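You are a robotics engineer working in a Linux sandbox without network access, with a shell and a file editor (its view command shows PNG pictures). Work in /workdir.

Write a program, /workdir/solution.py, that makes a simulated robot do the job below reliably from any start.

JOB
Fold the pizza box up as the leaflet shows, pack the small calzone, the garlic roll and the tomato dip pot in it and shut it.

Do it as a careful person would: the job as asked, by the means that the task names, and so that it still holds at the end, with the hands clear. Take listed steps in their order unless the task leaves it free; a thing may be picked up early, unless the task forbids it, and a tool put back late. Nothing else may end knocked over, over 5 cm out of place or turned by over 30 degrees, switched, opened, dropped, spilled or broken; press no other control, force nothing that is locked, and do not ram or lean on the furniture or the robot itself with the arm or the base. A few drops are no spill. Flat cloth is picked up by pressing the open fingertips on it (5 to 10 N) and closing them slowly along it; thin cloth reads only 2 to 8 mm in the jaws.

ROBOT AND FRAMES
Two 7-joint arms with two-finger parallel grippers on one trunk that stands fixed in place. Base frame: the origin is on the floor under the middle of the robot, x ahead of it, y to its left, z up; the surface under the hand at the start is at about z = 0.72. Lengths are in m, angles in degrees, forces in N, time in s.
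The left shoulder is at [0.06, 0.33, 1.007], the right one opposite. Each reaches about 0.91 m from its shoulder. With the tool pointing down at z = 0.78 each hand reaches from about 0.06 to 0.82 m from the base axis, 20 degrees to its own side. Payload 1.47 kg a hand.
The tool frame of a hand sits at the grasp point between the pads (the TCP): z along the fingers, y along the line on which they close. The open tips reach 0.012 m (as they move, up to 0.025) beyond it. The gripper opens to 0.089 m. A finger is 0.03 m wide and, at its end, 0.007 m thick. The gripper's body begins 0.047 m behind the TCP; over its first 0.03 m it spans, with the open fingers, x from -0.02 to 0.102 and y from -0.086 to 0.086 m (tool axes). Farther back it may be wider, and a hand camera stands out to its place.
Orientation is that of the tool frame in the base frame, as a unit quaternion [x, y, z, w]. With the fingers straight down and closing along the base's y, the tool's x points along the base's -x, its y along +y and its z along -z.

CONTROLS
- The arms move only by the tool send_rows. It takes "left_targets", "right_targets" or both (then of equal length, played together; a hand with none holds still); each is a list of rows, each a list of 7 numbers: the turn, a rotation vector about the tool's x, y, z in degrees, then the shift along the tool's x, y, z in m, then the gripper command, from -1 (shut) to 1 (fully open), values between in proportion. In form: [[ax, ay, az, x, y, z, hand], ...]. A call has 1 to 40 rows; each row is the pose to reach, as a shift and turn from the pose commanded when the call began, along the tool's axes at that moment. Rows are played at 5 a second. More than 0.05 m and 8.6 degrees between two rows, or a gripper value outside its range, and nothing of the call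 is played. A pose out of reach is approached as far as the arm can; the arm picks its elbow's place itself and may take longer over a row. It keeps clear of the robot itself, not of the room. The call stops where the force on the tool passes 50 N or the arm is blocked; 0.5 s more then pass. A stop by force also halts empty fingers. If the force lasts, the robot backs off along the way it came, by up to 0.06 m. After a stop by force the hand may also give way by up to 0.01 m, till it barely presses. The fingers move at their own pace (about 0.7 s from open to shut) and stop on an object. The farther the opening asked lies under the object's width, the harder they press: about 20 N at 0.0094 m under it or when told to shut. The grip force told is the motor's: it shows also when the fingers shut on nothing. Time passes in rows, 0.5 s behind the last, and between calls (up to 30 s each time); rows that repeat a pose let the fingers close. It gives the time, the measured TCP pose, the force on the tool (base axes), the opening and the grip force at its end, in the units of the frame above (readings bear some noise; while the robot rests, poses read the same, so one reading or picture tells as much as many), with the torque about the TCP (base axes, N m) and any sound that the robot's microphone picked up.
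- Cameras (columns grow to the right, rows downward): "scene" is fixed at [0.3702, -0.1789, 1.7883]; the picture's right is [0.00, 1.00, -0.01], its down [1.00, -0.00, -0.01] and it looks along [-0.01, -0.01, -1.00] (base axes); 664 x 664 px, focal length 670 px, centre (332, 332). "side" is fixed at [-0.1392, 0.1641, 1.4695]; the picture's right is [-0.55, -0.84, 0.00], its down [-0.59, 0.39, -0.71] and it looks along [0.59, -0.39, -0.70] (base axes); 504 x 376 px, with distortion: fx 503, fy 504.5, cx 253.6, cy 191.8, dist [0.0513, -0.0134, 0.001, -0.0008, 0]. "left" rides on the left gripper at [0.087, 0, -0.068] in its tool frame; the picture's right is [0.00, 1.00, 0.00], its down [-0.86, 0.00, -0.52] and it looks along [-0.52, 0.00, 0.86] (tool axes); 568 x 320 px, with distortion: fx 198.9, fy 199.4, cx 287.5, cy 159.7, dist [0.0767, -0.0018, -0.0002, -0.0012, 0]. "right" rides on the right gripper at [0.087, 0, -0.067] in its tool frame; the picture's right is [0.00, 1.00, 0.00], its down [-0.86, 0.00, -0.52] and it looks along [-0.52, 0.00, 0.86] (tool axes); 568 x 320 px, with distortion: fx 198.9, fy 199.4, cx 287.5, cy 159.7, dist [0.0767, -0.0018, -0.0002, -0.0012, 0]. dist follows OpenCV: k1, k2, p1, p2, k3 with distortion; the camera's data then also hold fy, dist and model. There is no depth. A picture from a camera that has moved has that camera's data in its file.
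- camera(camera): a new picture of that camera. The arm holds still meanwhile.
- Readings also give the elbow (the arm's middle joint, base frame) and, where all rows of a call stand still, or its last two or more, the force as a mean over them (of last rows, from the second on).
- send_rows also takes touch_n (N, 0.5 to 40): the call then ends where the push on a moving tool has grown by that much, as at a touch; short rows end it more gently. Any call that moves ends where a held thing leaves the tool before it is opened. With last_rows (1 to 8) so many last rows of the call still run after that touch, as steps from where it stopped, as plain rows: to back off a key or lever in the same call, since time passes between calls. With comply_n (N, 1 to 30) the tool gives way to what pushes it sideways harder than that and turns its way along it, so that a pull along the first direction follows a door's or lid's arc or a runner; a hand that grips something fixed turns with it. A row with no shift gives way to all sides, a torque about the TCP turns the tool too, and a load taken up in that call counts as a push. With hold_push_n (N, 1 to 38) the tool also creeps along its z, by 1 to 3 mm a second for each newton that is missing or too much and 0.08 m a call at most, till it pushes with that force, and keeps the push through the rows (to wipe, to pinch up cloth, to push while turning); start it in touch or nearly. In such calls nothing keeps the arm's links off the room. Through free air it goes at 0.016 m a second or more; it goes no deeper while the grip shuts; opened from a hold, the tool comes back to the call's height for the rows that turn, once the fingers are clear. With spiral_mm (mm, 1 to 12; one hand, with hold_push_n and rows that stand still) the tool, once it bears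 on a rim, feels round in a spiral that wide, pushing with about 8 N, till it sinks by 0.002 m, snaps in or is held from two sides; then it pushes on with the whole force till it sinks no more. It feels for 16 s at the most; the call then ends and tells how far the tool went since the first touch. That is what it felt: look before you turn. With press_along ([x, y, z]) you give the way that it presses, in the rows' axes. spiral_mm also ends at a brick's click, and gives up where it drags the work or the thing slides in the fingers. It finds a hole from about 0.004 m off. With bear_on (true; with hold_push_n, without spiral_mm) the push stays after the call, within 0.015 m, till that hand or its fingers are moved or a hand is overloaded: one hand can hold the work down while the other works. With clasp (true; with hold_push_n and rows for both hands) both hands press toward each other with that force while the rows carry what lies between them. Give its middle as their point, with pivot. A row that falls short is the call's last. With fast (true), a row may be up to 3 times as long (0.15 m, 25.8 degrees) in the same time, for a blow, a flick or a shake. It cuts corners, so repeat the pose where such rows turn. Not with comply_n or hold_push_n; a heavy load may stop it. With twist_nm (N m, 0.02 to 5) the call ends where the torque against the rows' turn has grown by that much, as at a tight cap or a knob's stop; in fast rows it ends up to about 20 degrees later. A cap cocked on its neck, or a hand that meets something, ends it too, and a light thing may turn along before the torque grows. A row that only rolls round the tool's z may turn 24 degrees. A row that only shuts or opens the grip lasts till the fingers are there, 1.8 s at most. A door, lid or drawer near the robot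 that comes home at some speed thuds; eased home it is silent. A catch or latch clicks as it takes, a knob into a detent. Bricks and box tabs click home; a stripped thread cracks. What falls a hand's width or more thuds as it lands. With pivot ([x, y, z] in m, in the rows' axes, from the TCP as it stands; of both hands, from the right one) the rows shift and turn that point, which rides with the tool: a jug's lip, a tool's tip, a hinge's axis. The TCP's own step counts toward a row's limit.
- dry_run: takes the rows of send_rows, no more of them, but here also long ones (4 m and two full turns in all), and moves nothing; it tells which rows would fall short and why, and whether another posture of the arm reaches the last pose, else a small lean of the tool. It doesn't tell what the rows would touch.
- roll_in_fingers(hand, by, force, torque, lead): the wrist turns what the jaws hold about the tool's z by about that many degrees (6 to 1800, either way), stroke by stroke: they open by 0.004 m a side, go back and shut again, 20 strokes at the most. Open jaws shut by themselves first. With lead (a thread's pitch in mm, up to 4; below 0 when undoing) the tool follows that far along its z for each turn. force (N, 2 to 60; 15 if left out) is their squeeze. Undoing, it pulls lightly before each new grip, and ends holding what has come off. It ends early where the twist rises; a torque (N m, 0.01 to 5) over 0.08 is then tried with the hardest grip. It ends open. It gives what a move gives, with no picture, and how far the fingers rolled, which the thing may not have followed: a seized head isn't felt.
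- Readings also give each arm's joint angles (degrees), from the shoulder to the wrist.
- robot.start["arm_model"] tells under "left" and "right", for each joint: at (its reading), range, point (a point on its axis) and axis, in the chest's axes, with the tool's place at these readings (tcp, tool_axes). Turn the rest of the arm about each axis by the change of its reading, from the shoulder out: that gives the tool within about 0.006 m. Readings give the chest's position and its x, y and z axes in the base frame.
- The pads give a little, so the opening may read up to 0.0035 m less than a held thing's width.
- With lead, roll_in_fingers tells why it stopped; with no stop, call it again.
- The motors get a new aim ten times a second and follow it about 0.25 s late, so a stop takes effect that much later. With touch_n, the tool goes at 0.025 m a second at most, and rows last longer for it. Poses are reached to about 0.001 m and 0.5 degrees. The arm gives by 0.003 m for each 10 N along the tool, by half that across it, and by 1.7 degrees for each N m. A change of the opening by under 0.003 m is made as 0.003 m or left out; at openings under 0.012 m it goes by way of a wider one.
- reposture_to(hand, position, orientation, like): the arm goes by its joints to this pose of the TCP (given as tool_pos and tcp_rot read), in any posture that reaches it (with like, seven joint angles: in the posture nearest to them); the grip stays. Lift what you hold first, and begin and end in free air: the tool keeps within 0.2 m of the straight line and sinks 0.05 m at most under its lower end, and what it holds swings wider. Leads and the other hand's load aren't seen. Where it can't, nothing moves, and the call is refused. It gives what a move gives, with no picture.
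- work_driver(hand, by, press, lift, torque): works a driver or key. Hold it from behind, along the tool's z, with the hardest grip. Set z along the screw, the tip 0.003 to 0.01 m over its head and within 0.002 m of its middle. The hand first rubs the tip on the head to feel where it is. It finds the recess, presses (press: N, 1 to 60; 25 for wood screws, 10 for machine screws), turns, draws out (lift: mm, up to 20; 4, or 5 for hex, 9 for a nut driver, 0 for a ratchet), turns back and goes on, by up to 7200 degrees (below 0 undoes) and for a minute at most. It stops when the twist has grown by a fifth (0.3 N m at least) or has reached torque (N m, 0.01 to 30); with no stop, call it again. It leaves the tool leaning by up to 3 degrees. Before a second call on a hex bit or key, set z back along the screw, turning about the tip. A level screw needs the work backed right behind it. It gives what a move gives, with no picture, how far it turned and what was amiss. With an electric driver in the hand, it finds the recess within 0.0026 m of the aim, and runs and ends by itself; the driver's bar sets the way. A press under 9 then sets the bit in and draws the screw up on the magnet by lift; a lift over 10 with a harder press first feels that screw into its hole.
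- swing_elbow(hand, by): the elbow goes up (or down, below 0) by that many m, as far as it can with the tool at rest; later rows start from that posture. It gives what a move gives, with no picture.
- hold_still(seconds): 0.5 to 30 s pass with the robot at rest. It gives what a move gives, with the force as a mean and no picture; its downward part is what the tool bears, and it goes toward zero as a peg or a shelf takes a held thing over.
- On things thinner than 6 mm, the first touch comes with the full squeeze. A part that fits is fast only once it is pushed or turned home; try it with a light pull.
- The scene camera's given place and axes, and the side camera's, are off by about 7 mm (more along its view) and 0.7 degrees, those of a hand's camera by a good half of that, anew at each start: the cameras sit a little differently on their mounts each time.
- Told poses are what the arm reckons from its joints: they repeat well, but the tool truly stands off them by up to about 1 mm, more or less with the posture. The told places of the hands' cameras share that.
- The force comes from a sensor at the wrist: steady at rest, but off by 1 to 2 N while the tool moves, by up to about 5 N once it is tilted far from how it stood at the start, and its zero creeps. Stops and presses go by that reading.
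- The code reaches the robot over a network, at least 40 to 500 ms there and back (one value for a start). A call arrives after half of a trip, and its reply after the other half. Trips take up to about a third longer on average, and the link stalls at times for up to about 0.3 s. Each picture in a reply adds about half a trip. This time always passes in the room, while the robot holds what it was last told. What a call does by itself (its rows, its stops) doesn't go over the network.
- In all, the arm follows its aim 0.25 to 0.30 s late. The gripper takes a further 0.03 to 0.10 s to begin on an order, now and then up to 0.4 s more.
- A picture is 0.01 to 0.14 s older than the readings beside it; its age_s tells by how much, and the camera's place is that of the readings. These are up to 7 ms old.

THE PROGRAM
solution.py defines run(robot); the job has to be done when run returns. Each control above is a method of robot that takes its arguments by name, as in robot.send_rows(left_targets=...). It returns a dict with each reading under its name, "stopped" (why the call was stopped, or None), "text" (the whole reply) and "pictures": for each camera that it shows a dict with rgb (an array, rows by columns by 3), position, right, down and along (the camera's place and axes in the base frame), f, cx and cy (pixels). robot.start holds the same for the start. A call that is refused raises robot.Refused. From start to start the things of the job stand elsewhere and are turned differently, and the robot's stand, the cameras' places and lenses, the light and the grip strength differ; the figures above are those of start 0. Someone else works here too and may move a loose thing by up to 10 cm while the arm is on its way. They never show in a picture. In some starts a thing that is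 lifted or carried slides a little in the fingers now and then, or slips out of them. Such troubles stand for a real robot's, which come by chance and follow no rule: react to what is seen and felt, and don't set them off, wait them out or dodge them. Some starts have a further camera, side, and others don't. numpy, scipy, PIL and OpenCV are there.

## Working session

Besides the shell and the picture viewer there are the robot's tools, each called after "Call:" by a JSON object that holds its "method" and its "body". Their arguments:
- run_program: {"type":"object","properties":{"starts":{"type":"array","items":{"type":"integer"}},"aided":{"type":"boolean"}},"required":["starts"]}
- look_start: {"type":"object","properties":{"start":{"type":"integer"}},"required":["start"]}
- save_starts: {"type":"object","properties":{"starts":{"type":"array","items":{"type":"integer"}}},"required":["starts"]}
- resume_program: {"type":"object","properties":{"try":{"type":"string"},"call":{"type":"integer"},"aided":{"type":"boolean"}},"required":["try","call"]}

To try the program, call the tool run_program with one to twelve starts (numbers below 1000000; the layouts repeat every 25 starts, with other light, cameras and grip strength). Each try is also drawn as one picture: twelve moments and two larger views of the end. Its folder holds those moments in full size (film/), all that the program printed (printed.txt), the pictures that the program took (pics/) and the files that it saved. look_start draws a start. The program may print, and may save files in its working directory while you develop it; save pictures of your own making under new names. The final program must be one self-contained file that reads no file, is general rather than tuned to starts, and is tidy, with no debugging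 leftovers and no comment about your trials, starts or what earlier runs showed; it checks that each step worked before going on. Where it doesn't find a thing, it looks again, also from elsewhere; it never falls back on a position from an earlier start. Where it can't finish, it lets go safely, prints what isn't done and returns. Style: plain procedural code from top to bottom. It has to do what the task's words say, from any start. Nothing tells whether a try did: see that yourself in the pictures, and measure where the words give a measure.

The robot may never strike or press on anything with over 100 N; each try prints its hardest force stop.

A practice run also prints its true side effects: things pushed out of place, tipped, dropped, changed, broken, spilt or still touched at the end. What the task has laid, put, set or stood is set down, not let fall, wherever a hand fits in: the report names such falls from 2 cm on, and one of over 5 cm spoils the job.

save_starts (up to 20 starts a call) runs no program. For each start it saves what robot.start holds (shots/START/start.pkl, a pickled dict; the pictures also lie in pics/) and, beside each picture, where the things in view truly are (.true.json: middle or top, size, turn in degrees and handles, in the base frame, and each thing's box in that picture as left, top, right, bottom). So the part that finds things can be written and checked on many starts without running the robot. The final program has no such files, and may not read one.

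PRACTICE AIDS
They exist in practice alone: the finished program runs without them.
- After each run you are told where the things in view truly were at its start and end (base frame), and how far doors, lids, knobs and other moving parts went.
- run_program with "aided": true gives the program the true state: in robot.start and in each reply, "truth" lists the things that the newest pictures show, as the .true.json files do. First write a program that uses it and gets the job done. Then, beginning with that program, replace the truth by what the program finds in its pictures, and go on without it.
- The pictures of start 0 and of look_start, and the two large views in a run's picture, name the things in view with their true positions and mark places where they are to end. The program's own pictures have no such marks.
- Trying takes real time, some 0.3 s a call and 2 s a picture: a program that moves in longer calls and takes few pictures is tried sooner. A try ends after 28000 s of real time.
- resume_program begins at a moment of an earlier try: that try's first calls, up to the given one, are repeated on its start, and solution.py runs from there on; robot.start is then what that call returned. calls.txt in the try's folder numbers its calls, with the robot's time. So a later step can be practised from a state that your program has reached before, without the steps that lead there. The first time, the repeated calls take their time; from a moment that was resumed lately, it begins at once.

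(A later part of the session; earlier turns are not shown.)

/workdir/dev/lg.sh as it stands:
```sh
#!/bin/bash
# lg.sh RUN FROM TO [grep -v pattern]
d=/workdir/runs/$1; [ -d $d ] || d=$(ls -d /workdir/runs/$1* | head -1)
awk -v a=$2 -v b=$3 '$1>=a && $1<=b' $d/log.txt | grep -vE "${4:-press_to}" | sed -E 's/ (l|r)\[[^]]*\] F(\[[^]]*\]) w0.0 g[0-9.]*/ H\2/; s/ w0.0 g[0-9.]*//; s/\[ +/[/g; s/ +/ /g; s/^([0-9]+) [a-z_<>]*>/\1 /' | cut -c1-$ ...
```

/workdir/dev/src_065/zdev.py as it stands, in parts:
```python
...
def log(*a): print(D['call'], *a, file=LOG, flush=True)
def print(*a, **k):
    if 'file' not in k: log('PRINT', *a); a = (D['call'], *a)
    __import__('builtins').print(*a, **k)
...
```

Call:
{"method": "run_program", "body": {"starts": [2158,600,727,853,979,1105,1232,1387], "aided": true}}

```text
start 2158: the program ran to its end; ended at 1362 s after 711 calls; force stops 0; side effects: none; picture: runs/068_start2158/film.png
truly, at the start (base frame, m): pizza box middle [0.417, -0.244, 0.721], turned 176.0 degrees; small calzone middle [0.431, 0.129, 0.748], turned 110.0 degrees; pizza box inside top [0.416, -0.246, 0.723], turned 176.0 degrees; garlic roll middle [0.544, 0.17, 0.748], turned -70.0 degrees; tomato dip pot middle [0.621, 0.199, 0.748], turned 110.0 degrees; pizza box left side middle [0.542, -0.253, 0.721], turned to 0.0 degrees (shut 90.0, open 0.0); pizza box front wall middle [0.426, -0.113, 0.721], turned to -0.0 degrees (shut 90.0, open 0.0); pizza box left front ear middle [0.551, -0.121, 0.721], turned to -0.0 degrees (shut 90.0, open 0.0); pizza box wall top middle [0.428, -0.086, 0.721], turned to -0.0 degrees (shut 90.0, open 0.0); pizza box back wall middle [0.407, -0.374, 0.721], turned to 0.0 degrees (shut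 90.0, open 0.0); pizza box left back ear middle [0.532, -0.383, 0.721], turned to 0.0 degrees (shut 90.0, open 0.0); serving board middle [0.511, 0.158, 0.726], turned 110.0 degrees; pizza box inner wall middle [0.43, -0.059, 0.721], turned to 0.0 degrees (shut 90.0, open 0.0); pizza box right side middle [0.291, -0.235, 0.721], turned to 0.0 degrees (shut 90.0, open 0.0); pizza box right front ear middle [0.301, -0.103, 0.721], turned to -0.0 degrees (shut 90.0, open 0.0); pizza box right back ear middle [0.282, -0.365, 0.721], turned to 0.0 degrees (shut 90.0, open 0.0)
truly, at the end (base frame, m): pizza box middle [0.439, -0.055, 0.721], turned 180.0 degrees; small calzone middle [0.437, -0.097, 0.739], turned 89.0 degrees; pizza box inside top [0.439, -0.056, 0.723], turned 180.0 degrees; garlic roll middle [0.402, -0.011, 0.739], turned -25.0 degrees; tomato dip pot middle [0.479, -0.017, 0.739], turned 65.0 degrees; pizza box wall top middle [0.439, 0.049, 0.77], turned to 87.2 degrees (shut 90.0, open 0.0); serving board middle [0.511, 0.158, 0.726], turned 110.0 degrees; pizza box front wall middle [0.439, 0.052, 0.746], turned to 89.4 degrees (shut 90.0, open 0.0); pizza box left front ear middle [0.512, 0.048, 0.746], turned to 89.6 degrees (shut 90.0, open 0.0); pizza box inner wall middle [0.439, 0.045, 0.746], turned to 92.0 degrees (shut 90.0, open 0.0); pizza box lid flap middle [0.439, 0.04, 0.747], turned to 86.4 degrees (shut 90.0, open 0.0); pizza box right front ear middle [0.367, 0.049, 0.746], turned to 89.6 degrees (shut 90.0, open 0.0); pizza box lid middle [0.439, -0.062, 0.768], turned to 93.3 degrees (shut 90.0, open 0.0); pizza box left lid wing middle [0.535, -0.059, 0.749], turned to 94.9 degrees (shut 90.0, open 0.0); pizza box left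 side middle [0.541, -0.055, 0.746], turned to 89.9 degrees (shut 90.0, open 0.0); pizza box right lid wing middle [0.345, -0.059, 0.749], turned to 98.7 degrees (shut 90.0, open 0.0)
truly, parts that move: pizza box left side turns from 90 (shut) to 0 (open) degrees: 0 at the start, 0 to 157.9 on the way, 89.9 at the end; pizza box front wall turns from 90 (shut) to 0 (open) degrees: -0 at the start, -0.1 to 90.6 on the way, 89.4 at the end; pizza box left front ear turns from 90 (shut) to 0 (open) degrees: -0 at the start, -69.2 to 148.7 on the way, 89.6 at the end; pizza box wall top turns from 90 (shut) to 0 (open) degrees: -0 at the start, -0 to 97.8 on the way, 87.2 at the end; pizza box back wall turns from 90 (shut) to 0 (open) degrees: 0 at the start, -0.1 to 90.5 on the way, 87.4 at the end; pizza box left back ear turns from 90 (shut) to 0 (open) degrees: 0 at the start, -69.2 to 150.4 on the way, 89.4 at the end; pizza box inner wall turns from 90 (shut) to 0 (open) degrees: 0 at the start, 0 to 109 on the way, 92 at the end; pizza box right side turns from 90 (shut) to 0 (open) degrees: 0 at the start, 0 to 158.5 on the way, 89.9 at the end
711 The box is folded, packed and shut.

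start 600: the program ran to its end; ended at 1514 s after 787 calls; force stops 0; side effects: none; picture: runs/068_start600/film.png
truly, at the start (base frame, m): pizza box middle [0.405, -0.229, 0.721], turned 166.0 degrees; small calzone middle [0.524, 0.097, 0.748], turned -84.0 degrees; pizza box inside top [0.404, -0.231, 0.723], turned 166.0 degrees; garlic roll middle [0.405, 0.086, 0.748], turned 96.0 degrees; tomato dip pot middle [0.323, 0.078, 0.748], turned -84.0 degrees; serving board middle [0.44, 0.089, 0.726], turned -84.0 degrees; pizza box left back ear middle [0.494, -0.386, 0.721], turned to 0.0 degrees (shut 90.0, open 0.0); pizza box left side middle [0.526, -0.26, 0.721], turned to 0.0 degrees (shut 90.0, open 0.0); pizza box inner wall middle [0.45, -0.05, 0.721], turned to 0.0 degrees (shut 90.0, open 0.0); pizza box back wall middle [0.372, -0.356, 0.721], turned to 0.0 degrees (shut 90.0, open 0.0); pizza box wall top middle [0.444, -0.076, 0.721], turned to -0.0 degrees (shut 90.0, open 0.0); pizza box front wall middle [0.437, -0.102, 0.721], turned to -0.0 degrees (shut 90.0, open 0.0); pizza box right front ear middle [0.316, -0.07, 0.721], turned to -0.0 degrees (shut 90.0, open 0.0); pizza box left lid wing middle [0.453, -0.509, 0.721], turned to 0.0 degrees (shut 90.0, open 0.0); pizza box left front ear middle [0.559, -0.132, 0.721], turned to -0.0 degrees (shut 90.0, open 0.0); pizza box lid middle [0.341, -0.478, 0.721], turned to 0.0 degrees (shut 90.0, open 0.0)
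truly, at the end (base frame, m): pizza box middle [0.437, -0.097, 0.721], turned 179.0 degrees; small calzone middle [0.436, -0.14, 0.739], turned -90.0 degrees; pizza box inside top [0.437, -0.098, 0.723], turned 179.0 degrees; garlic roll middle [0.475, -0.059, 0.739], turned 10.0 degrees; tomato dip pot middle [0.398, -0.056, 0.739], turned 0.0 degrees; pizza box wall top middle [0.438, 0.007, 0.77], turned to 86.3 degrees (shut 90.0, open 0.0); serving board middle [0.44, 0.089, 0.726], turned -84.0 degrees; pizza box front wall middle [0.438, 0.01, 0.746], turned to 89.4 degrees (shut 90.0, open 0.0); pizza box left front ear middle [0.511, 0.006, 0.746], turned to 89.6 degrees (shut 90.0, open 0.0); pizza box inner wall middle [0.438, 0.003, 0.746], turned to 92.8 degrees (shut 90.0, open 0.0); pizza box lid flap middle [0.438, -0.001, 0.748], turned to 86.6 degrees (shut 90.0, open 0.0); pizza box right front ear middle [0.366, 0.007, 0.746], turned to 89.6 degrees (shut 90.0, open 0.0); pizza box lid middle [0.437, -0.104, 0.768], turned to 93.1 degrees (shut 90.0, open 0.0); pizza box left lid wing middle [0.533, -0.102, 0.75], turned to 94.5 degrees (shut 90.0, open 0.0); pizza box left side middle [0.539, -0.098, 0.746], turned to 89.8 degrees (shut 90.0, open 0.0); pizza box right lid wing middle [0.343, -0.1, 0.75], turned to 98.7 degrees (shut 90.0, open 0.0)
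truly, parts that move: pizza box left back ear turns from 90 (shut) to 0 (open) degrees: 0 at the start, -70.6 to 150.8 on the way, 89.4 at the end; pizza box left side turns from 90 (shut) to 0 (open) degrees: 0 at the start, 0 to 158.3 on the way, 89.8 at the end; pizza box inner wall turns from 90 (shut) to 0 (open) degrees: 0 at the start, 0 to 109.1 on the way, 92.8 at the end; pizza box back wall turns from 90 (shut) to 0 (open) degrees: 0 at the start, -0.1 to 90.5 on the way, 87.4 at the end; pizza box wall top turns from 90 (shut) to 0 (open) degrees: -0 at the start, -0 to 97.9 on the way, 86.3 at the end; pizza box front wall turns from 90 (shut) to 0 (open) degrees: -0 at the start, -0 to 90.6 on the way, 89.4 at the end; pizza box right front ear turns from 90 (shut) to 0 (open) degrees: -0 at the start, -70.1 to 151.8 on the way, 89.6 at the end; pizza box left lid wing turns from 90 (shut) to 0 (open) degrees: 0 at the start, 0 to 158.9 on the way, 94.5 at the end
787 The box is folded, packed and shut.

start 727: the program ran to its end; ended at 1211 s after 758 calls; force stops 0; side effects: none; picture: runs/068_start727/film.png
truly, at the start (base frame, m): pizza box middle [0.329, -0.142, 0.721], turned 176.0 degrees; small calzone middle [0.5, 0.206, 0.748], turned -73.0 degrees; pizza box inside top [0.329, -0.144, 0.723], turned 176.0 degrees; garlic roll middle [0.385, 0.171, 0.748], turned 107.0 degrees; tomato dip pot middle [0.307, 0.147, 0.748], turned -73.0 degrees; pizza box left side middle [0.454, -0.151, 0.721], turned to 0.0 degrees (shut 90.0, open 0.0); pizza box left back ear middle [0.445, -0.281, 0.721], turned to 0.0 degrees (shut 90.0, open 0.0); pizza box left front ear middle [0.464, -0.019, 0.721], turned to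 -0.0 degrees (shut 90.0, open 0.0); pizza box back wall middle [0.32, -0.273, 0.721], turned to -0.0 degrees (shut 90.0, open 0.0); serving board middle [0.419, 0.181, 0.726], turned -73.0 degrees; pizza box left lid wing middle [0.427, -0.409, 0.721], turned to 0.0 degrees (shut 90.0, open 0.0); pizza box front wall middle [0.338, -0.012, 0.721], turned to -0.0 degrees (shut 90.0, open 0.0); box leaflet middle [0.809, -0.06, 0.853], turned -99.0 degrees; pizza box wall top middle [0.34, 0.016, 0.721], turned to 0.0 degrees (shut 90.0, open 0.0); folded red t-shirt middle [0.379, 0.442, 0.751], turned -89.0 degrees; pizza box inner wall middle [0.342, 0.043, 0.721], turned to 0.0 degrees (shut 90.0, open 0.0)
truly, at the end (base frame, m): pizza box middle [0.439, -0.033, 0.721], turned -179.0 degrees; small calzone middle [0.437, -0.075, 0.739], turned -90.0 degrees; pizza box inside top [0.439, -0.034, 0.723], turned -179.0 degrees; garlic roll middle [0.476, 0.009, 0.739], turned 63.0 degrees; tomato dip pot middle [0.398, 0.007, 0.739], turned -7.0 degrees; pizza box wall top middle [0.438, 0.071, 0.77], turned to 87.5 degrees (shut 90.0, open 0.0); serving board middle [0.419, 0.181, 0.726], turned -73.0 degrees; pizza box front wall middle [0.438, 0.074, 0.746], turned to 89.4 degrees (shut 90.0, open 0.0); pizza box left front ear middle [0.51, 0.072, 0.746], turned to 89.6 degrees (shut 90.0, open 0.0); pizza box lid flap middle [0.438, 0.063, 0.751], turned to 87.1 degrees (shut 90.0, open 0.0); pizza box inner wall middle [0.438, 0.067, 0.746], turned to 91.6 degrees (shut 90.0, open 0.0); pizza box right front ear middle [0.366, 0.07, 0.746], turned to 89.6 degrees (shut 90.0, open 0.0); pizza box lid middle [0.439, -0.04, 0.77], turned to 92.4 degrees (shut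 90.0, open 0.0); pizza box left lid wing middle [0.534, -0.035, 0.751], turned to 94.5 degrees (shut 90.0, open 0.0); pizza box left side middle [0.54, -0.032, 0.746], turned to 89.9 degrees (shut 90.0, open 0.0); pizza box right lid wing middle [0.344, -0.037, 0.751], turned to 94.8 degrees (shut 90.0, open 0.0)
truly, parts that move: pizza box left side turns from 90 (shut) to 0 (open) degrees: 0 at the start, 0 to 158.3 on the way, 89.9 at the end; pizza box left back ear turns from 90 (shut) to 0 (open) degrees: 0 at the start, -70.5 to 149.6 on the way, 89.4 at the end; pizza box left front ear turns from 90 (shut) to 0 (open) degrees: -0 at the start, -70.5 to 147.4 on the way, 89.6 at the end; pizza box back wall turns from 90 (shut) to 0 (open) degrees: -0 at the start, -0.1 to 90.5 on the way, 87.4 at the end; pizza box left lid wing turns from 90 (shut) to 0 (open) degrees: 0 at the start, 0 to 159.6 on the way, 94.5 at the end; pizza box front wall turns from 90 (shut) to 0 (open) degrees: -0 at the start, -0 to 90.6 on the way, 89.4 at the end; pizza box wall top turns from 90 (shut) to 0 (open) degrees: 0 at the start, 0 to 97.9 on the way, 87.5 at the end; pizza box inner wall turns from 90 (shut) to 0 (open) degrees: 0 at the start, 0 to 109 on the way, 91.6 at the end
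758 The box is folded, packed and shut.

start 853: the program ran to its end; ended at 1110 s after 695 calls; force stops 0; side effects: none; picture: runs/068_start853/film.png
truly, at the start (base frame, m): pizza box middle [0.468, -0.197, 0.721], turned 173.0 degrees; small calzone middle [0.567, 0.119, 0.748], turned -108.0 degrees; pizza box inside top [0.468, -0.198, 0.723], turned 173.0 degrees; garlic roll middle [0.453, 0.155, 0.748], turned 72.0 degrees; tomato dip pot middle [0.374, 0.18, 0.748], turned -108.0 degrees; serving board middle [0.486, 0.145, 0.726], turned -108.0 degrees; pizza box right side middle [0.344, -0.182, 0.721], turned to 0.0 degrees (shut 90.0, open 0.0); pizza box front wall middle [0.484, -0.067, 0.721], turned to -0.0 degrees (shut 90.0, open 0.0); pizza box right front ear middle [0.36, -0.05, 0.721], turned to -0.0 degrees (shut 90.0, open 0.0); pizza box wall top middle [0.487, -0.039, 0.721], turned to -0.0 degrees (shut 90.0, open 0.0); pizza box inner wall middle [0.491, -0.013, 0.721], turned to 0.0 degrees (shut 90.0, open 0.0); pizza box back wall middle [0.453, -0.326, 0.721], turned to 0.0 degrees (shut 90.0, open 0.0); pizza box left side middle [0.593, -0.212, 0.721], turned to 0.0 degrees (shut 90.0, open 0.0); folded red t-shirt middle [0.479, 0.442, 0.751], turned -89.0 degrees; pizza box right back ear middle [0.328, -0.311, 0.721], turned to 0.0 degrees (shut 90.0, open 0.0); pizza box left front ear middle [0.609, -0.08, 0.721], turned to -0.0 degrees (shut 90.0, open 0.0)
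truly, at the end (base frame, m): pizza box middle [0.438, -0.067, 0.721], turned -180.0 degrees; small calzone middle [0.435, -0.112, 0.739], turned -91.0 degrees; pizza box inside top [0.438, -0.069, 0.723], turned -180.0 degrees; garlic roll middle [0.476, -0.028, 0.739], turned 28.0 degrees; tomato dip pot middle [0.398, -0.031, 0.739], turned -62.0 degrees; pizza box wall top middle [0.438, 0.036, 0.77], turned to 87.1 degrees (shut 90.0, open 0.0); serving board middle [0.486, 0.145, 0.726], turned -108.0 degrees; pizza box front wall middle [0.438, 0.04, 0.746], turned to 89.4 degrees (shut 90.0, open 0.0); pizza box left front ear middle [0.51, 0.036, 0.746], turned to 89.6 degrees (shut 90.0, open 0.0); pizza box lid flap middle [0.438, 0.028, 0.751], turned to 87.2 degrees (shut 90.0, open 0.0); pizza box inner wall middle [0.438, 0.032, 0.746], turned to 92.0 degrees (shut 90.0, open 0.0); pizza box right front ear middle [0.366, 0.036, 0.746], turned to 89.6 degrees (shut 90.0, open 0.0); pizza box lid middle [0.438, -0.074, 0.77], turned to 92.4 degrees (shut 90.0, open 0.0); pizza box left lid wing middle [0.534, -0.071, 0.751], turned to 95.4 degrees (shut 90.0, open 0.0); pizza box left side middle [0.54, -0.067, 0.746], turned to 89.8 degrees (shut 90.0, open 0.0); pizza box right lid wing middle [0.344, -0.071, 0.751], turned to 98.3 degrees (shut 90.0, open 0.0)
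truly, parts that move: pizza box right side turns from 90 (shut) to 0 (open) degrees: 0 at the start, 0 to 158.5 on the way, 89.9 at the end; pizza box front wall turns from 90 (shut) to 0 (open) degrees: -0 at the start, -0 to 90.6 on the way, 89.4 at the end; pizza box right front ear turns from 90 (shut) to 0 (open) degrees: -0 at the start, -71.1 to 152.2 on the way, 89.6 at the end; pizza box wall top turns from 90 (shut) to 0 (open) degrees: -0 at the start, -0 to 97.9 on the way, 87.1 at the end; pizza box inner wall turns from 90 (shut) to 0 (open) degrees: 0 at the start, 0 to 109 on the way, 92 at the end; pizza box back wall turns from 90 (shut) to 0 (open) degrees: 0 at the start, -0.1 to 90.5 on the way, 87.4 at the end; pizza box left side turns from 90 (shut) to 0 (open) degrees: 0 at the start, 0 to 157.7 on the way, 89.8 at the end; pizza box right back ear turns from 90 (shut) to 0 (open) degrees: 0 at the start, -71 to 150.2 on the way, 89.4 at the end
695 The box is folded, packed and shut.

start 979: the program ran to its end; ended at 1270 s after 703 calls; force stops 0; side effects: none; picture: runs/068_start979/film.png
truly, at the start (base frame, m): pizza box middle [0.474, -0.188, 0.721], turned 177.0 degrees; small calzone middle [0.319, 0.138, 0.748], turned 106.0 degrees; pizza box inside top [0.474, -0.189, 0.723], turned 177.0 degrees; garlic roll middle [0.435, 0.171, 0.748], turned -74.0 degrees; tomato dip pot middle [0.514, 0.193, 0.748], turned 106.0 degrees; pizza box left back ear middle [0.592, -0.325, 0.721], turned to 0.0 degrees (shut 90.0, open 0.0); pizza box back wall middle [0.466, -0.318, 0.721], turned to -0.0 degrees (shut 90.0, open 0.0); pizza box left side middle [0.599, -0.195, 0.721], turned to 0.0 degrees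 (shut 90.0, open 0.0); folded red t-shirt middle [0.429, 0.392, 0.751], turned -89.0 degrees; pizza box left lid wing middle [0.575, -0.454, 0.721], turned to 0.0 degrees (shut 90.0, open 0.0); folded red t-shirt middle [0.438, 0.397, 0.73], turned -91.0 degrees; serving board middle [0.401, 0.161, 0.726], turned 106.0 degrees; pizza box lid middle [0.459, -0.444, 0.721], turned to 0.0 degrees (shut 90.0, open 0.0); pizza box right back ear middle [0.341, -0.311, 0.721], turned to 0.0 degrees (shut 90.0, open 0.0); pizza box left front ear middle [0.607, -0.063, 0.721], turned to -0.0 degrees (shut 90.0, open 0.0); pizza box right side middle [0.348, -0.181, 0.721], turned to 0.0 degrees (shut 90.0, open 0.0)
truly, at the end (base frame, m): pizza box middle [0.438, -0.082, 0.721], turned 180.0 degrees; small calzone middle [0.435, -0.126, 0.739], turned 89.0 degrees; pizza box inside top [0.438, -0.084, 0.723], turned 180.0 degrees; garlic roll middle [0.397, -0.045, 0.739], turned -30.0 degrees; tomato dip pot middle [0.476, -0.044, 0.739], turned 60.0 degrees; pizza box wall top middle [0.439, 0.022, 0.77], turned to 87.2 degrees (shut 90.0, open 0.0); pizza box front wall middle [0.439, 0.025, 0.746], turned to 89.4 degrees (shut 90.0, open 0.0); pizza box left front ear middle [0.511, 0.021, 0.746], turned to 89.6 degrees (shut 90.0, open 0.0); serving board middle [0.401, 0.161, 0.726], turned 106.0 degrees; pizza box inner wall middle [0.439, 0.018, 0.746], turned to 91.9 degrees (shut 90.0, open 0.0); pizza box lid flap middle [0.438, 0.013, 0.748], turned to 86.5 degrees (shut 90.0, open 0.0); pizza box right front ear middle [0.366, 0.022, 0.746], turned to 89.6 degrees (shut 90.0, open 0.0); pizza box lid middle [0.438, -0.089, 0.768], turned to 93.1 degrees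 (shut 90.0, open 0.0); pizza box left lid wing middle [0.533, -0.087, 0.75], turned to 94.7 degrees (shut 90.0, open 0.0); pizza box left side middle [0.539, -0.083, 0.746], turned to 89.9 degrees (shut 90.0, open 0.0); pizza box right lid wing middle [0.343, -0.085, 0.75], turned to 97.4 degrees (shut 90.0, open 0.0)
truly, parts that move: pizza box left back ear turns from 90 (shut) to 0 (open) degrees: 0 at the start, -68.5 to 149.7 on the way, 89.4 at the end; pizza box back wall turns from 90 (shut) to 0 (open) degrees: -0 at the start, -0.1 to 90.5 on the way, 87.4 at the end; pizza box left side turns from 90 (shut) to 0 (open) degrees: 0 at the start, 0 to 157.7 on the way, 89.9 at the end; pizza box left lid wing turns from 90 (shut) to 0 (open) degrees: 0 at the start, 0 to 159.4 on the way, 94.7 at the end; pizza box lid turns from 90 (shut) to 0 (open) degrees: 0 at the start, -1.5 to 93.1 on the way, 93.1 at the end; pizza box right back ear turns from 90 (shut) to 0 (open) degrees: 0 at the start, -72 to 150.8 on the way, 89.4 at the end; pizza box left front ear turns from 90 (shut) to 0 (open) degrees: -0 at the start, -68.5 to 148.8 on the way, 89.6 at the end; pizza box right side turns from 90 (shut) to 0 (open) degrees: 0 at the start, 0 to 158.8 on the way, 89.9 at the end
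703 The box is folded, packed and shut.

start 1105: the program ran to its end; ended at 1615 s after 858 calls; force stops 0; side effects: none; picture: runs/068_start1105/film.png
truly, at the start (base frame, m): pizza box middle [0.377, -0.135, 0.721], turned -162.0 degrees; small calzone middle [0.433, 0.199, 0.748], turned -107.0 degrees; pizza box inside top [0.377, -0.136, 0.723], turned -162.0 degrees; garlic roll middle [0.318, 0.233, 0.748], turned 73.0 degrees; tomato dip pot middle [0.239, 0.257, 0.748], turned -107.0 degrees; serving board middle [0.351, 0.223, 0.726], turned -107.0 degrees; pizza box left side middle [0.496, -0.095, 0.721], turned to 0.0 degrees (shut 90.0, open 0.0); pizza box back wall middle [0.418, -0.259, 0.721], turned to 0.0 degrees (shut 90.0, open 0.0); pizza box left back ear middle [0.537, -0.219, 0.721], turned to 0.0 degrees (shut 90.0, open 0.0); box leaflet middle [0.696, -0.1, 0.853], turned -83.0 degrees; pizza box left front ear middle [0.454, 0.031, 0.721], turned to -0.0 degrees (shut 90.0, open 0.0); pizza box front wall middle [0.335, -0.011, 0.721], turned to -0.0 degrees (shut 90.0, open 0.0); folded red t-shirt middle [0.379, 0.492, 0.751], turned -89.0 degrees; pizza box right side middle [0.258, -0.174, 0.721], turned to 0.0 degrees (shut 90.0, open 0.0); pizza box wall top middle [0.327, 0.015, 0.721], turned to -0.0 degrees (shut 90.0, open 0.0); folded red t-shirt middle [0.388, 0.497, 0.73], turned -91.0 degrees
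truly, at the end (base frame, m): pizza box middle [0.438, 0.014, 0.721], turned -180.0 degrees; small calzone middle [0.435, -0.031, 0.739], turned -90.0 degrees; pizza box inside top [0.438, 0.012, 0.723], turned -180.0 degrees; garlic roll middle [0.478, 0.052, 0.739], turned 29.0 degrees; tomato dip pot middle [0.398, 0.05, 0.739], turned -62.0 degrees; pizza box wall top middle [0.438, 0.117, 0.77], turned to 86.9 degrees (shut 90.0, open 0.0); pizza box front wall middle [0.438, 0.121, 0.746], turned to 89.4 degrees (shut 90.0, open 0.0); pizza box left front ear middle [0.51, 0.117, 0.745], turned to 89.6 degrees (shut 90.0, open 0.0); pizza box inner wall middle [0.438, 0.113, 0.746], turned to 92.3 degrees (shut 90.0, open 0.0); pizza box lid flap middle [0.438, 0.109, 0.748], turned to 86.5 degrees (shut 90.0, open 0.0); serving board middle [0.352, 0.223, 0.726], turned -107.0 degrees; pizza box right front ear middle [0.366, 0.117, 0.746], turned to 89.6 degrees (shut 90.0, open 0.0); pizza box lid middle [0.438, 0.007, 0.768], turned to 93.1 degrees (shut 90.0, open 0.0); pizza box left lid wing middle [0.533, 0.01, 0.75], turned to 97.2 degrees (shut 90.0, open 0.0); pizza box left side middle [0.54, 0.014, 0.746], turned to 90.2 degrees (shut 90.0, open 0.0); pizza box right lid wing middle [0.344, 0.009, 0.75], turned to 97.7 degrees (shut 90.0, open 0.0)
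truly, parts that move: pizza box left side turns from 90 (shut) to 0 (open) degrees: 0 at the start, 0 to 158.6 on the way, 90.2 at the end; pizza box back wall turns from 90 (shut) to 0 (open) degrees: 0 at the start, -0.1 to 90.5 on the way, 87.4 at the end; pizza box left back ear turns from 90 (shut) to 0 (open) degrees: 0 at the start, -71.4 to 151.4 on the way, 89.4 at the end; pizza box left front ear turns from 90 (shut) to 0 (open) degrees: -0 at the start, -71.5 to 149.5 on the way, 89.6 at the end; pizza box front wall turns from 90 (shut) to 0 (open) degrees: -0 at the start, -0.1 to 90.6 on the way, 89.4 at the end; pizza box right side turns from 90 (shut) to 0 (open) degrees: 0 at the start, 0 to 158.7 on the way, 89.9 at the end; pizza box wall top turns from 90 (shut) to 0 (open) degrees: -0 at the start, -0 to 98 on the way, 86.9 at the end; pizza box right back ear turns from 90 (shut) to 0 (open) degrees: 0 at the start, -71.9 to 150.3 on the way, 89.4 at the end
858 The box is folded, packed and shut.

start 1232: the program ran to its end; ended at 1249 s after 778 calls; force stops 0; side effects: none; picture: runs/068_start1232/film.png
truly, at the start (base frame, m): pizza box middle [0.402, -0.208, 0.721], turned 163.0 degrees; small calzone middle [0.318, 0.11, 0.748], turned 106.0 degrees; pizza box inside top [0.402, -0.21, 0.723], turned 163.0 degrees; garlic roll middle [0.434, 0.142, 0.748], turned -74.0 degrees; tomato dip pot middle [0.513, 0.165, 0.748], turned 106.0 degrees; box leaflet middle [0.714, -0.199, 0.853], turned -81.0 degrees; serving board middle [0.4, 0.133, 0.726], turned 106.0 degrees; pizza box left side middle [0.523, -0.245, 0.721], turned to 0.0 degrees (shut 90.0, open 0.0); pizza box left back ear middle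 [0.485, -0.369, 0.721], turned to 0.0 degrees (shut 90.0, open 0.0); pizza box inner wall middle [0.456, -0.031, 0.721], turned to 0.0 degrees (shut 90.0, open 0.0); pizza box wall top middle [0.448, -0.057, 0.721], turned to 0.0 degrees (shut 90.0, open 0.0); pizza box left front ear middle [0.561, -0.118, 0.721], turned to -0.0 degrees (shut 90.0, open 0.0); pizza box front wall middle [0.44, -0.083, 0.721], turned to -0.0 degrees (shut 90.0, open 0.0); pizza box back wall middle [0.365, -0.334, 0.721], turned to -0.0 degrees (shut 90.0, open 0.0); pizza box right front ear middle [0.32, -0.045, 0.721], turned to -0.0 degrees (shut 90.0, open 0.0); pizza box left lid wing middle [0.438, -0.49, 0.721], turned to 0.0 degrees (shut 90.0, open 0.0)
truly, at the end (base frame, m): pizza box middle [0.437, -0.082, 0.721], turned 179.0 degrees; small calzone middle [0.436, -0.126, 0.739], turned 88.0 degrees; pizza box inside top [0.437, -0.084, 0.723], turned 179.0 degrees; garlic roll middle [0.4, -0.039, 0.739], turned -31.0 degrees; tomato dip pot middle [0.479, -0.044, 0.739], turned 60.0 degrees; pizza box wall top middle [0.439, 0.022, 0.77], turned to 85.9 degrees (shut 90.0, open 0.0); pizza box front wall middle [0.439, 0.025, 0.746], turned to 89.4 degrees (shut 90.0, open 0.0); pizza box left front ear middle [0.511, 0.02, 0.746], turned to 89.6 degrees (shut 90.0, open 0.0); pizza box lid flap middle [0.438, 0.013, 0.751], turned to 87.3 degrees (shut 90.0, open 0.0); serving board middle [0.4, 0.133, 0.726], turned 106.0 degrees; pizza box inner wall middle [0.438, 0.018, 0.746], turned to 93.2 degrees (shut 90.0, open 0.0); pizza box right front ear middle [0.366, 0.023, 0.746], turned to 89.6 degrees (shut 90.0, open 0.0); pizza box lid middle [0.437, -0.089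, 0.77], turned to 92.3 degrees (shut 90.0, open 0.0); pizza box left lid wing middle [0.533, -0.087, 0.751], turned to 93.0 degrees (shut 90.0, open 0.0); pizza box left side middle [0.539, -0.083, 0.746], turned to 89.9 degrees (shut 90.0, open 0.0); pizza box right lid wing middle [0.343, -0.084, 0.751], turned to 98.1 degrees (shut 90.0, open 0.0)
truly, parts that move: pizza box left side turns from 90 (shut) to 0 (open) degrees: 0 at the start, 0 to 158 on the way, 89.9 at the end; pizza box left back ear turns from 90 (shut) to 0 (open) degrees: 0 at the start, -69.5 to 152.3 on the way, 89.4 at the end; pizza box inner wall turns from 90 (shut) to 0 (open) degrees: 0 at the start, 0 to 109.6 on the way, 93.2 at the end; pizza box wall top turns from 90 (shut) to 0 (open) degrees: 0 at the start, 0 to 97.9 on the way, 85.9 at the end; pizza box left front ear turns from 90 (shut) to 0 (open) degrees: -0 at the start, -69.6 to 148.6 on the way, 89.6 at the end; pizza box front wall turns from 90 (shut) to 0 (open) degrees: -0 at the start, -0 to 90.6 on the way, 89.4 at the end; pizza box back wall turns from 90 (shut) to 0 (open) degrees: -0 at the start, -0.1 to 90.5 on the way, 87.4 at the end; pizza box right front ear turns from 90 (shut) to 0 (open) degrees: -0 at the start, -70.4 to 150.5 on the way, 89.6 at the end
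778 The box is folded, packed and shut.

start 1387: the program ran to its end; ended at 977 s after 554 calls; force stops 0; side effects: none; picture: runs/068_start1387/film.png
truly, at the start (base frame, m): pizza box middle [0.559, -0.191, 0.721], turned 161.0 degrees; small calzone middle [0.702, 0.12, 0.748], turned -82.0 degrees; pizza box inside top [0.558, -0.193, 0.723], turned 161.0 degrees; garlic roll middle [0.583, 0.104, 0.748], turned 98.0 degrees; tomato dip pot middle [0.502, 0.093, 0.748], turned -82.0 degrees; pizza box right side middle [0.44, -0.151, 0.721], turned to 0.0 degrees (shut 90.0, open 0.0); pizza box right back ear middle [0.398, -0.274, 0.721], turned to 0.0 degrees (shut 90.0, open 0.0); pizza box right front ear middle [0.483, -0.025, 0.721], turned to -0.0 degrees (shut 90.0, open 0.0); pizza box back wall middle [0.516, -0.315, 0.721], turned to -0.0 degrees (shut 90.0, open 0.0); serving board middle [0.618, 0.109, 0.726], turned -82.0 degrees; pizza box right lid wing middle [0.365, -0.399, 0.721], turned to 0.0 degrees (shut 90.0, open 0.0); pizza box inner wall middle [0.619, -0.016, 0.721], turned to 0.0 degrees (shut 90.0, open 0.0); pizza box front wall middle [0.601, -0.068, 0.721], turned to -0.0 degrees (shut 90.0, open 0.0); pizza box wall top middle [0.61, -0.042, 0.721], turned to 0.0 degrees (shut 90.0, open 0.0); folded red t-shirt middle [0.529, 0.392, 0.751], turned -89.0 degrees; pizza box lid middle [0.476, -0.434, 0.721], turned to 0.0 degrees (shut 90.0, open 0.0)
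truly, at the end (base frame, m): pizza box middle [0.475, -0.232, 0.721], turned -180.0 degrees; small calzone middle [0.702, 0.12, 0.748], turned -82.0 degrees; pizza box inside top [0.475, -0.234, 0.723], turned -180.0 degrees; garlic roll middle [0.583, 0.104, 0.748], turned 98.0 degrees; tomato dip pot middle [0.502, 0.093, 0.748], turned -82.0 degrees; pizza box inner wall middle [0.474, -0.109, 0.773], turned to 56.1 degrees (shut 90.0, open 0.0); pizza box wall top middle [0.474, -0.089, 0.757], turned to 49.6 degrees (shut 90.0, open 0.0); pizza box lid middle [0.477, -0.488, 0.722], turned to -0.0 degrees (shut 90.0, open 0.0); pizza box front wall middle [0.474, -0.107, 0.737], turned to 41.3 degrees (shut 90.0, open 0.0); pizza box left back ear middle [0.551, -0.335, 0.745], turned to 88.5 degrees (shut 90.0, open 0.0); pizza box left front ear middle [0.547, -0.127, 0.746], turned to 88.5 degrees (shut 90.0, open 0.0); pizza box left lid wing middle [0.593, -0.491, 0.722], turned to 0.1 degrees (shut 90.0, open 0.0); pizza box back wall middle [0.476, -0.363, 0.722], turned to 0.0 degrees (shut 90.0, open 0.0); pizza box right front ear middle [0.402, -0.128, 0.745], turned to 88.0 degrees (shut 90.0, open 0.0); pizza box right back ear middle [0.402, -0.337, 0.745], turned to 87.7 degrees (shut 90.0, open 0.0); serving board middle [0.618, 0.109, 0.726], turned -82.0 degrees
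truly, parts that move: pizza box right side turns from 90 (shut) to 0 (open) degrees: 0 at the start, 0 to 159.1 on the way, 90.1 at the end; pizza box right back ear turns from 90 (shut) to 0 (open) degrees: 0 at the start, -73.2 to 150.7 on the way, 87.7 at the end; pizza box right front ear turns from 90 (shut) to 0 (open) degrees: -0 at the start, -73.2 to 150.5 on the way, 88 at the end; pizza box back wall turns from 90 (shut) to 0 (open) degrees: -0 at the start, -0.1 to 0.5 on the way, 0 at the end; pizza box right lid wing turns from 90 (shut) to 0 (open) degrees: 0 at the start, 0 to 0.1 on the way, 0.1 at the end; pizza box inner wall turns from 90 (shut) to 0 (open) degrees: 0 at the start, 0 to 104.4 on the way, 56.1 at the end; pizza box front wall turns from 90 (shut) to 0 (open) degrees: -0 at the start, -0 to 90.5 on the way, 41.3 at the end; pizza box wall top turns from 90 (shut) to 0 (open) degrees: 0 at the start, 0 to 98 on the way, 49.6 at the end
552 Stopped: the front wall's tabs did not lock. Not done: roll the inner wall into its slots; fold the lid's wings and flap up; raise the back wall and the lid; pack the food; shut the lid
```

```bash
cd /workdir; grep -n "#####" runs/068_start1387/log.txt | cut -c1-200; a=$(grep "===== lock_front" runs/068_start1387/log.txt | cut -d' ' -f1); echo $a; W=150 dev/lg.sh 068_start1387 $a $((a+72)) "press_to|rise|travel"
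```

```text
11:15 ##### 0 find_box [  0.559  -0.191 -18.774] e[0.5 1.  0.1] el0.29 
145:164 ##### 15 side_walls [ 0.481 -0.229 -0.428] e[1.1 1.1 0.3] el0.30 fw=94 ffe=-38 fbe=-38 nw=95 nfe=-41 nbe=-41
241:279 ##### 164 fold_ears [ 0.48  -0.229 -0.274] e[1.  1.2 0.2] el0.40 fw=88 ffe=89 fbe=89 nw=90 nfe=88 nbe=88
289:331 ##### 279 front_wall [ 0.481 -0.229 -0.191] e[0.8 0.9 0.2] el0.41 front=50
482:552 ##### 331 front_wall [ 0.476 -0.231  0.626] e[0.9 1.  0.3] el0.41 front=41 top=50 inner=56 fw=90
331
331 ##### 279 front_wall [0.481 -0.229 -0.191] e[0.8 0.9 0.2] el0.41 front=50
331 ===== lock_front_wall
335 LOCATE [0.48 -0.229 -0.152] [0.89] err[0.5 0.8 0.2] nbe:91/88 0.4s
336 hold_down r*[-0.1 -57.7 14.9] F[0.2 -1.2 0.4] 
337 hold_down r*[0.3 -57.4 10.8] F[-0.6 -1.3 2.7] 
349 LOCATE [0.481 -0.229 -0.19 ] [0.92] err[0.9 0.7 0.2] nbe:91/88 0.5s
350 roll_inner_wall l*[-1. 220.2 60.8] F[0.1 0.2 0.6] H[-1.7 3.5 36. ] 
351 roll_inner_wall l*[-1.2 108.8 92.4] F[0.4 2.2 0.9] H[-1.3 3.4 35.4] front=90 top=7 inner=6 ffe=90 nfe=90
352 roll_inner_wall l*[-1.3 65.1 10.4] F[1. -2.6 3.3] H[-1.5 3. 35.4] top=98 inner=56 fw=90
353 roll_inner_wall l*[-1.3 66.4 9.8] F[1.9 -4.5 2.3] H[-1.3 3.2 35.4] inner=58
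354 roll_inner_wall l*[-1.2 67.3 9.9] F[2.9 -7.5 1.8] H[-1.5 3.1 35.5] top=97 inner=60
355 roll_inner_wall l*[-1.7 68.8 10.3] F[2.4 -9.3 1.8] H[-1.4 3.3 35.5] front=89 inner=62
356 roll_inner_wall l*[-2.1 69.1 10.7] F[4.2 -13.5 0.6] H[-1.7 3.6 35.7] 
357 roll_inner_wall l*[-3. 70. 11.2] F[4.4 -16.6 0.3] H[-1.7 3.9 35.9] top=96
358 roll_inner_wall l*[-3.8 71.7 13.3] F[3.2 -17. 2.8] H[-1.5 4.9 35.7] top=95 inner=65
359 roll_inner_wall l*[-3.6 72.4 13.4] F[3.5 -19.5 0.9] H[-1.7 5.3 36. ] 
360 roll_inner_wall l*[-4.3 74.6 14. ] F[2.1 -20.4 2.3] H[-0.8 7.8 35.5] top=94 inner=67
361 roll_inner_wall l*[-4.8 75.3 14. ] F[3.7 -23.8 0.6] H[-1.1 8.5 35.8] top=92 inner=68
362 roll_inner_wall l*[-4.9 79.9 15.8] F[-0. -19.5 5.4] H[-0.5 10.1 35.2] top=85 inner=80
363 roll_inner_wall l*[-4.8 81.1 15.8] F[1.7 -23. 3.8] H[-0.7 10.2 35.5] top=82 inner=84
364 roll_inner_wall l*[-5.1 83.1 16. ] F[1.2 -23.3 3.7] H[-0.5 10.5 35.4] top=77 inner=92
365 roll_inner_wall l*[-5.2 85.8 16.3] F[1.8 -24. 3.6] H[-0.3 12.1 35.3] top=74 inner=98
366 roll_inner_wall H[0.6 -21.5 4.7] r[-1.1 -51.5 10. ] F[-0.2 12.1 35.3] 
367 roll_inner_wall l*[-0.7 60.1 5.6] F[0.3 0.3 0.5] r*[-1. -52.1 10.1] F[1.8 10.6 29.9] w0.0 g22.2 top=70 inner=104
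369 let_go r*[-0.9 -57.5 14.8] F[0.3 -1.2 -0.1] front=52 top=55 inner=61 ffe=89 nfe=88
377 LOCATE [0.478 -0.228 0.415] [0.87] err[0.3 0.5 0.2] front:56/52 top:33/55 inner:84/61 3.8s
382 LOCATE [0.478 -0.227 0.451] [0.79] err[0.2 0.9 0.3] front:56/52 top:35/55 inner:84/61 0.7s
383 hold_down r*[0.2 -57.2 14.3] F[0.5 -1. -0.2] 
384 hold_down r*[0.1 -57.2 10.7] F[-1.3 -1.2 3.7] 
398 LOCATE [0.478 -0.228 0.516] [0.82] err[-0.3 0.7 0.3] front:55/52 top:37/55 inner:82/61 0.5s
399 roll_inner_wall l*[-0.6 220.4 59.3] F[0.4 0.4 0.2] H[0.9 4.1 34. ] 
400 roll_inner_wall l*[-1. 107.9 91.2] F[0.4 0.3 0.4] H[0.9 4. 34. ] 
401 roll_inner_wall l*[-0.5 68.1 4.1] F[0.1 0.1 0.1] H[1. 3.7 34.1] 
402 roll_inner_wall l*[-0.2 71. 3.2] F[0.3 0.3 0.3] H[1.1 3.8 34.2] 
403 roll_inner_wall l*[-0.8 74.3 3.2] F[0.3 0.3 0.3] H[0.9 3.5 34. ] 
```

```bash
cd /workdir; for r in runs/068_start{2158,600,1232} runs/062_start1 runs/065_start{19,23}; do echo == $r; a=$(grep "===== lock_front" $r/log.txt | cut -d' ' -f1); W=120 dev/lg.sh $(basename $r) $((a+12)) $((a+48)) "press_to|rise|travel|LOCATE|hold_down|elbow" | grep -E "roll_inner|let_go" | sed -E 's/roll_inner_wall//; s/H\[[^]]*\] *//' | sed -n '3p;6~2p;$p' | tail -9; done
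```

```text
== runs/068_start2158
327  l*[-0.1 64.7 9.6] F[1.5 -3.9 1.4] top=98 inner=58
330  l*[-0.8 67.6 10.2] F[2.9 -12.2 0. ] 
332  l*[-1.8 68.6 11.3] F[2.7 -18.2 0.1] top=96 inner=64
334  l*[-3.3 72.9 13.2] F[0.8 -18.4 2.2] top=90 inner=72
336  l*[-3.8 77.3 13.5] F[0.1 -19.7 3.2] top=79 inner=89
338  l*[-3.8 82.2 14. ] F[-0.8 -21.7 2.2] top=71 inner=102
340  l*[-4.4 86.8 14. ] F[0.9 -25.1 1.6] 
342  l*[-1. 59.6 4.9] F[-0.3 0.1 0.1] r*[-0.9 -53.5 10.3] F[0.7 10.7 31. ] w0.0 g21.5 top=80 inner=99
344 let_go r*[0. -57.1 15.1] F[0.4 -0.7 0.5] 
== runs/068_start600
345  l*[-1. 64.6 10.1] F[-0.2 -2.8 2.9] top=98 inner=58 fw=90 nw=90
348  l*[-1.5 67.5 10.5] F[2.2 -11.4 1.2] 
350  l*[-2.5 68.7 11.5] F[2.4 -18. 0. ] top=95 inner=64
352  l*[-3.7 73.6 13.6] F[-0.2 -17.3 3.2] top=87 inner=76
354  l*[-4. 77.9 14.9] F[-0.5 -18.9 3.6] top=78 inner=90
356  l*[-4.4 82.5 15. ] F[0.4 -21.4 2.9] top=71 inner=102
358  l*[-4.6 86. 14.9] F[0.6 -25.7 2.7] 
360  l*[-1.3 59.5 5.4] F[-0.8 -0.1 0.3] r*[-1.3 -53.9 10.1] F[0.6 11.4 31.3] w0.0 g15.3 top=81 inner=98
362 let_go r*[-1.2 -57.5 14.7] F[0. 0.1 0.6] 
== runs/068_start1232
377  l*[-0.1 64.8 9.5] F[1.3 -3.5 1.9] top=98 inner=58
380  l*[-0.6 67.5 10.1] F[2.4 -12.3 0. ] 
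382  l*[-1.8 68.8 11.4] F[2.8 -18.1 -0.3] top=96 inner=64
384  l*[-3.4 72.9 13.7] F[-0.6 -18.2 3.6] top=93 inner=67
386  l*[-3.8 76.7 14.5] F[-0.4 -21.1 2.7] top=84 inner=81
388  l*[-3.7 81.3 14.6] F[0.2 -23.4 2.5] top=75 inner=96
390  l*[-3.9 86.5 14.4] F[1.7 -25.9 1.1] front=90 inner=108
392  l*[-0.1 59.7 4.8] F[0.3 -0.3 -0.4] r*[-1. -52.8 9.8] F[0.4 11.8 30.7] w0.0 g22.4 
394 let_go r*[-2. -56.8 14.5] F[-0.3 0.4 0.6] 
== runs/062_start1
442  l*[-1.2 64.8 9.3] F[0.5 -3.5 3. ] top=98 inner=58 fw=90 nw=90
445  l*[-1.6 67.6 9.9] F[2. -12.6 0.7] 
447  l*[-2.2 68.5 10.8] F[2.6 -18.8 0.6] top=96 inner=64
449  l*[-3. 71.9 12.9] F[1. -20.3 1.4] 
451  l*[-3.2 77.9 13.7] F[0.1 -20.7 3.9] top=84 inner=82
453  l*[-3.5 82.9 14.3] F[0.2 -22.1 3.3] top=73 inner=98
455  l*[-3.5 87.8 13.9] F[1.5 -24.8 1.2] front=90 inner=109
457  l*[-0.5 60.3 4.7] F[-0.3 -0.3 0.3] r*[-0.2 -51.8 10.6] F[-0.1 10.7 28.9] w0.0 g21.4 top=80 inner=99
459 let_go r*[-0.2 -56.5 14.2] F[-0.4 -0.4 -0.2] 
== runs/065_start19
380  l*[-0.6 69.1 9. ] F[1.5 -7.7 0.8] front=89 top=97 inner=62
382  l*[-1. 70. 9.6] F[2.6 -15.4 0.1] 
384  l*[-2. 72.7 11.2] F[1.7 -19.3 -0.2] top=93 inner=67
386  l*[-2.4 78.2 12.6] F[0.8 -18.7 0.5] top=84 inner=81
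388  l*[-2.7 82.6 13.1] F[1.1 -20.3 1.7] top=75 inner=96
390  l*[-2.7 88.3 13.2] F[0.5 -21.3 1.9] front=90 inner=108
392  r[-0.8 -51.7 9.8] F[-1.4 13.2 35.1] 
395 let_go r*[-0.9 -56.8 14.1] F[-0.7 -0.2 0.5] 
395 let_go r*[-0.9 -56.8 14.1] F[-0.7 -0.2 0.5] 
== runs/065_start23
350  l*[-0.8 68.8 9.9] F[1.5 -8.3 1.5] top=97 inner=62
352  l*[-1.4 69.4 10.9] F[3. -16.6 -0.2] inner=63
354  l*[-2.8 71.6 12.1] F[2.9 -20.5 -0.5] top=94 inner=65
356  l*[-3.7 76.8 13.8] F[0.6 -19.7 2.8] top=86 inner=77
358  l*[-3.7 80.7 14.2] F[0.1 -22.1 2.4] top=77 inner=92
360  l*[-3.5 87.2 14.6] F[-1.1 -20.4 4.8] top=70 inner=108
362  r[-0.3 -52. 10. ] F[-0.5 11.9 36. ] 
365 let_go r*[-0.3 -55.9 15.1] F[0. -0.7 0.6] 
365 let_go r*[-0.3 -55.9 15.1] F[0. -0.7 0.6] 
```

```bash
cd /workdir; python3 - <<'E'
import glob,re
for r in sorted(glob.glob('runs/06[258]_*')):
    L=[l for l in open(r+'/log.txt') if 'roll_inner_wall' in l or ('lock_front_wall>let_go' in l)]
    st={}; out=''; first=None
    for l in L:
        for k,v in re.findall(r'(\w+)=(-?\d+)',l): st[k]=int(v)
        m=re.search(r'l\*\[\s*(\S+)\s+(\S+)\s+(\S+?)\s*\] F\[\s*(\S+)\s+(\S+)\s+(\S+?)\s*\]',l)
        if 'let_go' in l: out+=f" rel {st.get('front')},{st.get('top')},{st.get('inner')}"; break
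        if m and 'r*' not in l:
            y,z,F=float(m[2]),float(m[3]),float(m[5])
            if y<80 and first is None: first=(y,z,F)
            last=(y,z,F,st.get('top'),st.get('inner'))
    bx=[l for l in open(r+'/log.txt') if '#####' in l and 'front_wall' in l][0]
    print(r[5:],re.search(r'\[.*?\]',bx)[0],first,last,out)
E
```

```text
062_start1 [ 0.42  -0.178  1.217] (64.8, 9.3, -3.5) (59.8, 75.7, 0.0, 80, 99)  rel 90,80,99
062_start11 [ 0.44  -0.08   2.221] (64.9, 9.0, -3.1) (57.6, 76.1, 0.8, 80, 99)  rel 90,80,99
062_start13 [ 0.436 -0.231  1.458] (65.0, 9.2, -2.8) (60.1, 76.6, 0.2, 70, 108)  rel 89,70,108
062_start14 [ 0.426 -0.178  1.898] (64.6, 9.5, -2.3) (60.4, 76.3, 0.2, 80, 99)  rel 90,80,99
062_start2 [ 0.42  -0.173  0.185] (64.8, 9.5, -3.0) (58.9, 76.9, 0.1, 70, 109)  rel 90,70,109
062_start3 [ 0.444 -0.2   -1.127] (63.8, 9.0, -1.8) (59.0, 76.3, 0.8, 80, 99)  rel 89,80,99
062_start5 [ 0.426 -0.131 -0.875] (64.2, 9.7, -3.2) (59.9, 76.6, -0.1, 81, 98)  rel 89,81,98
062_start9 [ 0.425 -0.131 -0.649] (64.2, 9.3, -2.4) (62.5, 75.6, 0.1, 81, 98)  rel 90,81,98
065_start15 [ 0.423 -0.077  0.321] (64.8, 9.3, -3.9) (62.7, 76.0, -0.7, 82, 97)  rel 90,82,97
065_start16 [ 0.439 -0.18  -0.173] (63.9, 10.0, -2.6) (62.6, 76.5, -0.1, 81, 98)  rel 89,81,98
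065_start17 [ 0.422 -0.197 -0.159] (64.6, 8.4, -3.9) (59.6, 75.4, -0.1, 80, 99)  rel 90,80,99
065_start18 [ 0.437 -0.217  1.331] (64.6, 9.6, -3.2) (61.6, 75.7, -0.2, 70, 108)  rel 90,70,108
065_start19 [ 0.418 -0.183  0.163] (64.0, 9.5, -2.8) (62.4, 76.3, 0.3, 81, 98)  rel 90,81,98
065_start20 [ 0.437 -0.081  1.134] (63.7, 9.6, -2.2) (62.2, 76.2, 0.1, 82, 97)  rel 90,82,97
065_start21 [ 0.424 -0.225 -0.114] (63.6, 10.5, -2.7) (61.7, 75.9, -0.2, 82, 97)  rel 90,82,97
065_start22 [ 0.437 -0.127  2.016] (63.9, 9.0, -3.9) (59.5, 75.8, 0.1, 81, 98)  rel 90,81,98
065_start23 [ 0.445 -0.184 -0.878] (65.1, 9.9, -1.7) (62.6, 76.3, 0.0, 70, 109)  rel 89,70,109
065_start24 [ 0.443 -0.226  0.888] (65.5, 9.5, -2.8) (61.9, 75.8, 0.2, 70, 109)  rel 89,70,109
068_start1105 [ 0.426 -0.132 -0.291] (63.7, 9.4, -2.3) (58.9, 74.7, 0.6, 80, 99)  rel 90,80,99
068_start1232 [ 0.425 -0.227 -0.642] (64.8, 9.5, -3.5) (59.8, 76.5, -0.2, 70, 108)  rel 90,70,108
068_start1387 [ 0.481 -0.229 -0.191] (65.1, 10.4, -2.6) (59.9, 76.8, -0.3, 70, 104)  rel 52,55,61
068_start2158 [ 0.438 -0.196  1.548] (64.7, 9.6, -3.9) (60.1, 74.9, 0.3, 80, 99)  rel 90,80,99
068_start600 [ 0.421 -0.23   0.022] (64.6, 10.1, -2.8) (60.1, 75.7, 0.1, 81, 98)  rel 90,81,98
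068_start727 [ 0.429 -0.179 -0.052] (63.7, 9.4, -3.3) (60.2, 75.6, 0.2, 81, 98)  rel 89,81,98
068_start853 [ 0.445 -0.201 -0.727] (64.2, 10.5, -2.6) (63.5, 75.7, -0.5, 80, 99)  rel 90,80,99
068_start979 [ 0.446 -0.22   0.746] (64.8, 9.1, -2.6) (60.0, 74.2, 0.1, 80, 99)  rel 90,80,99
```

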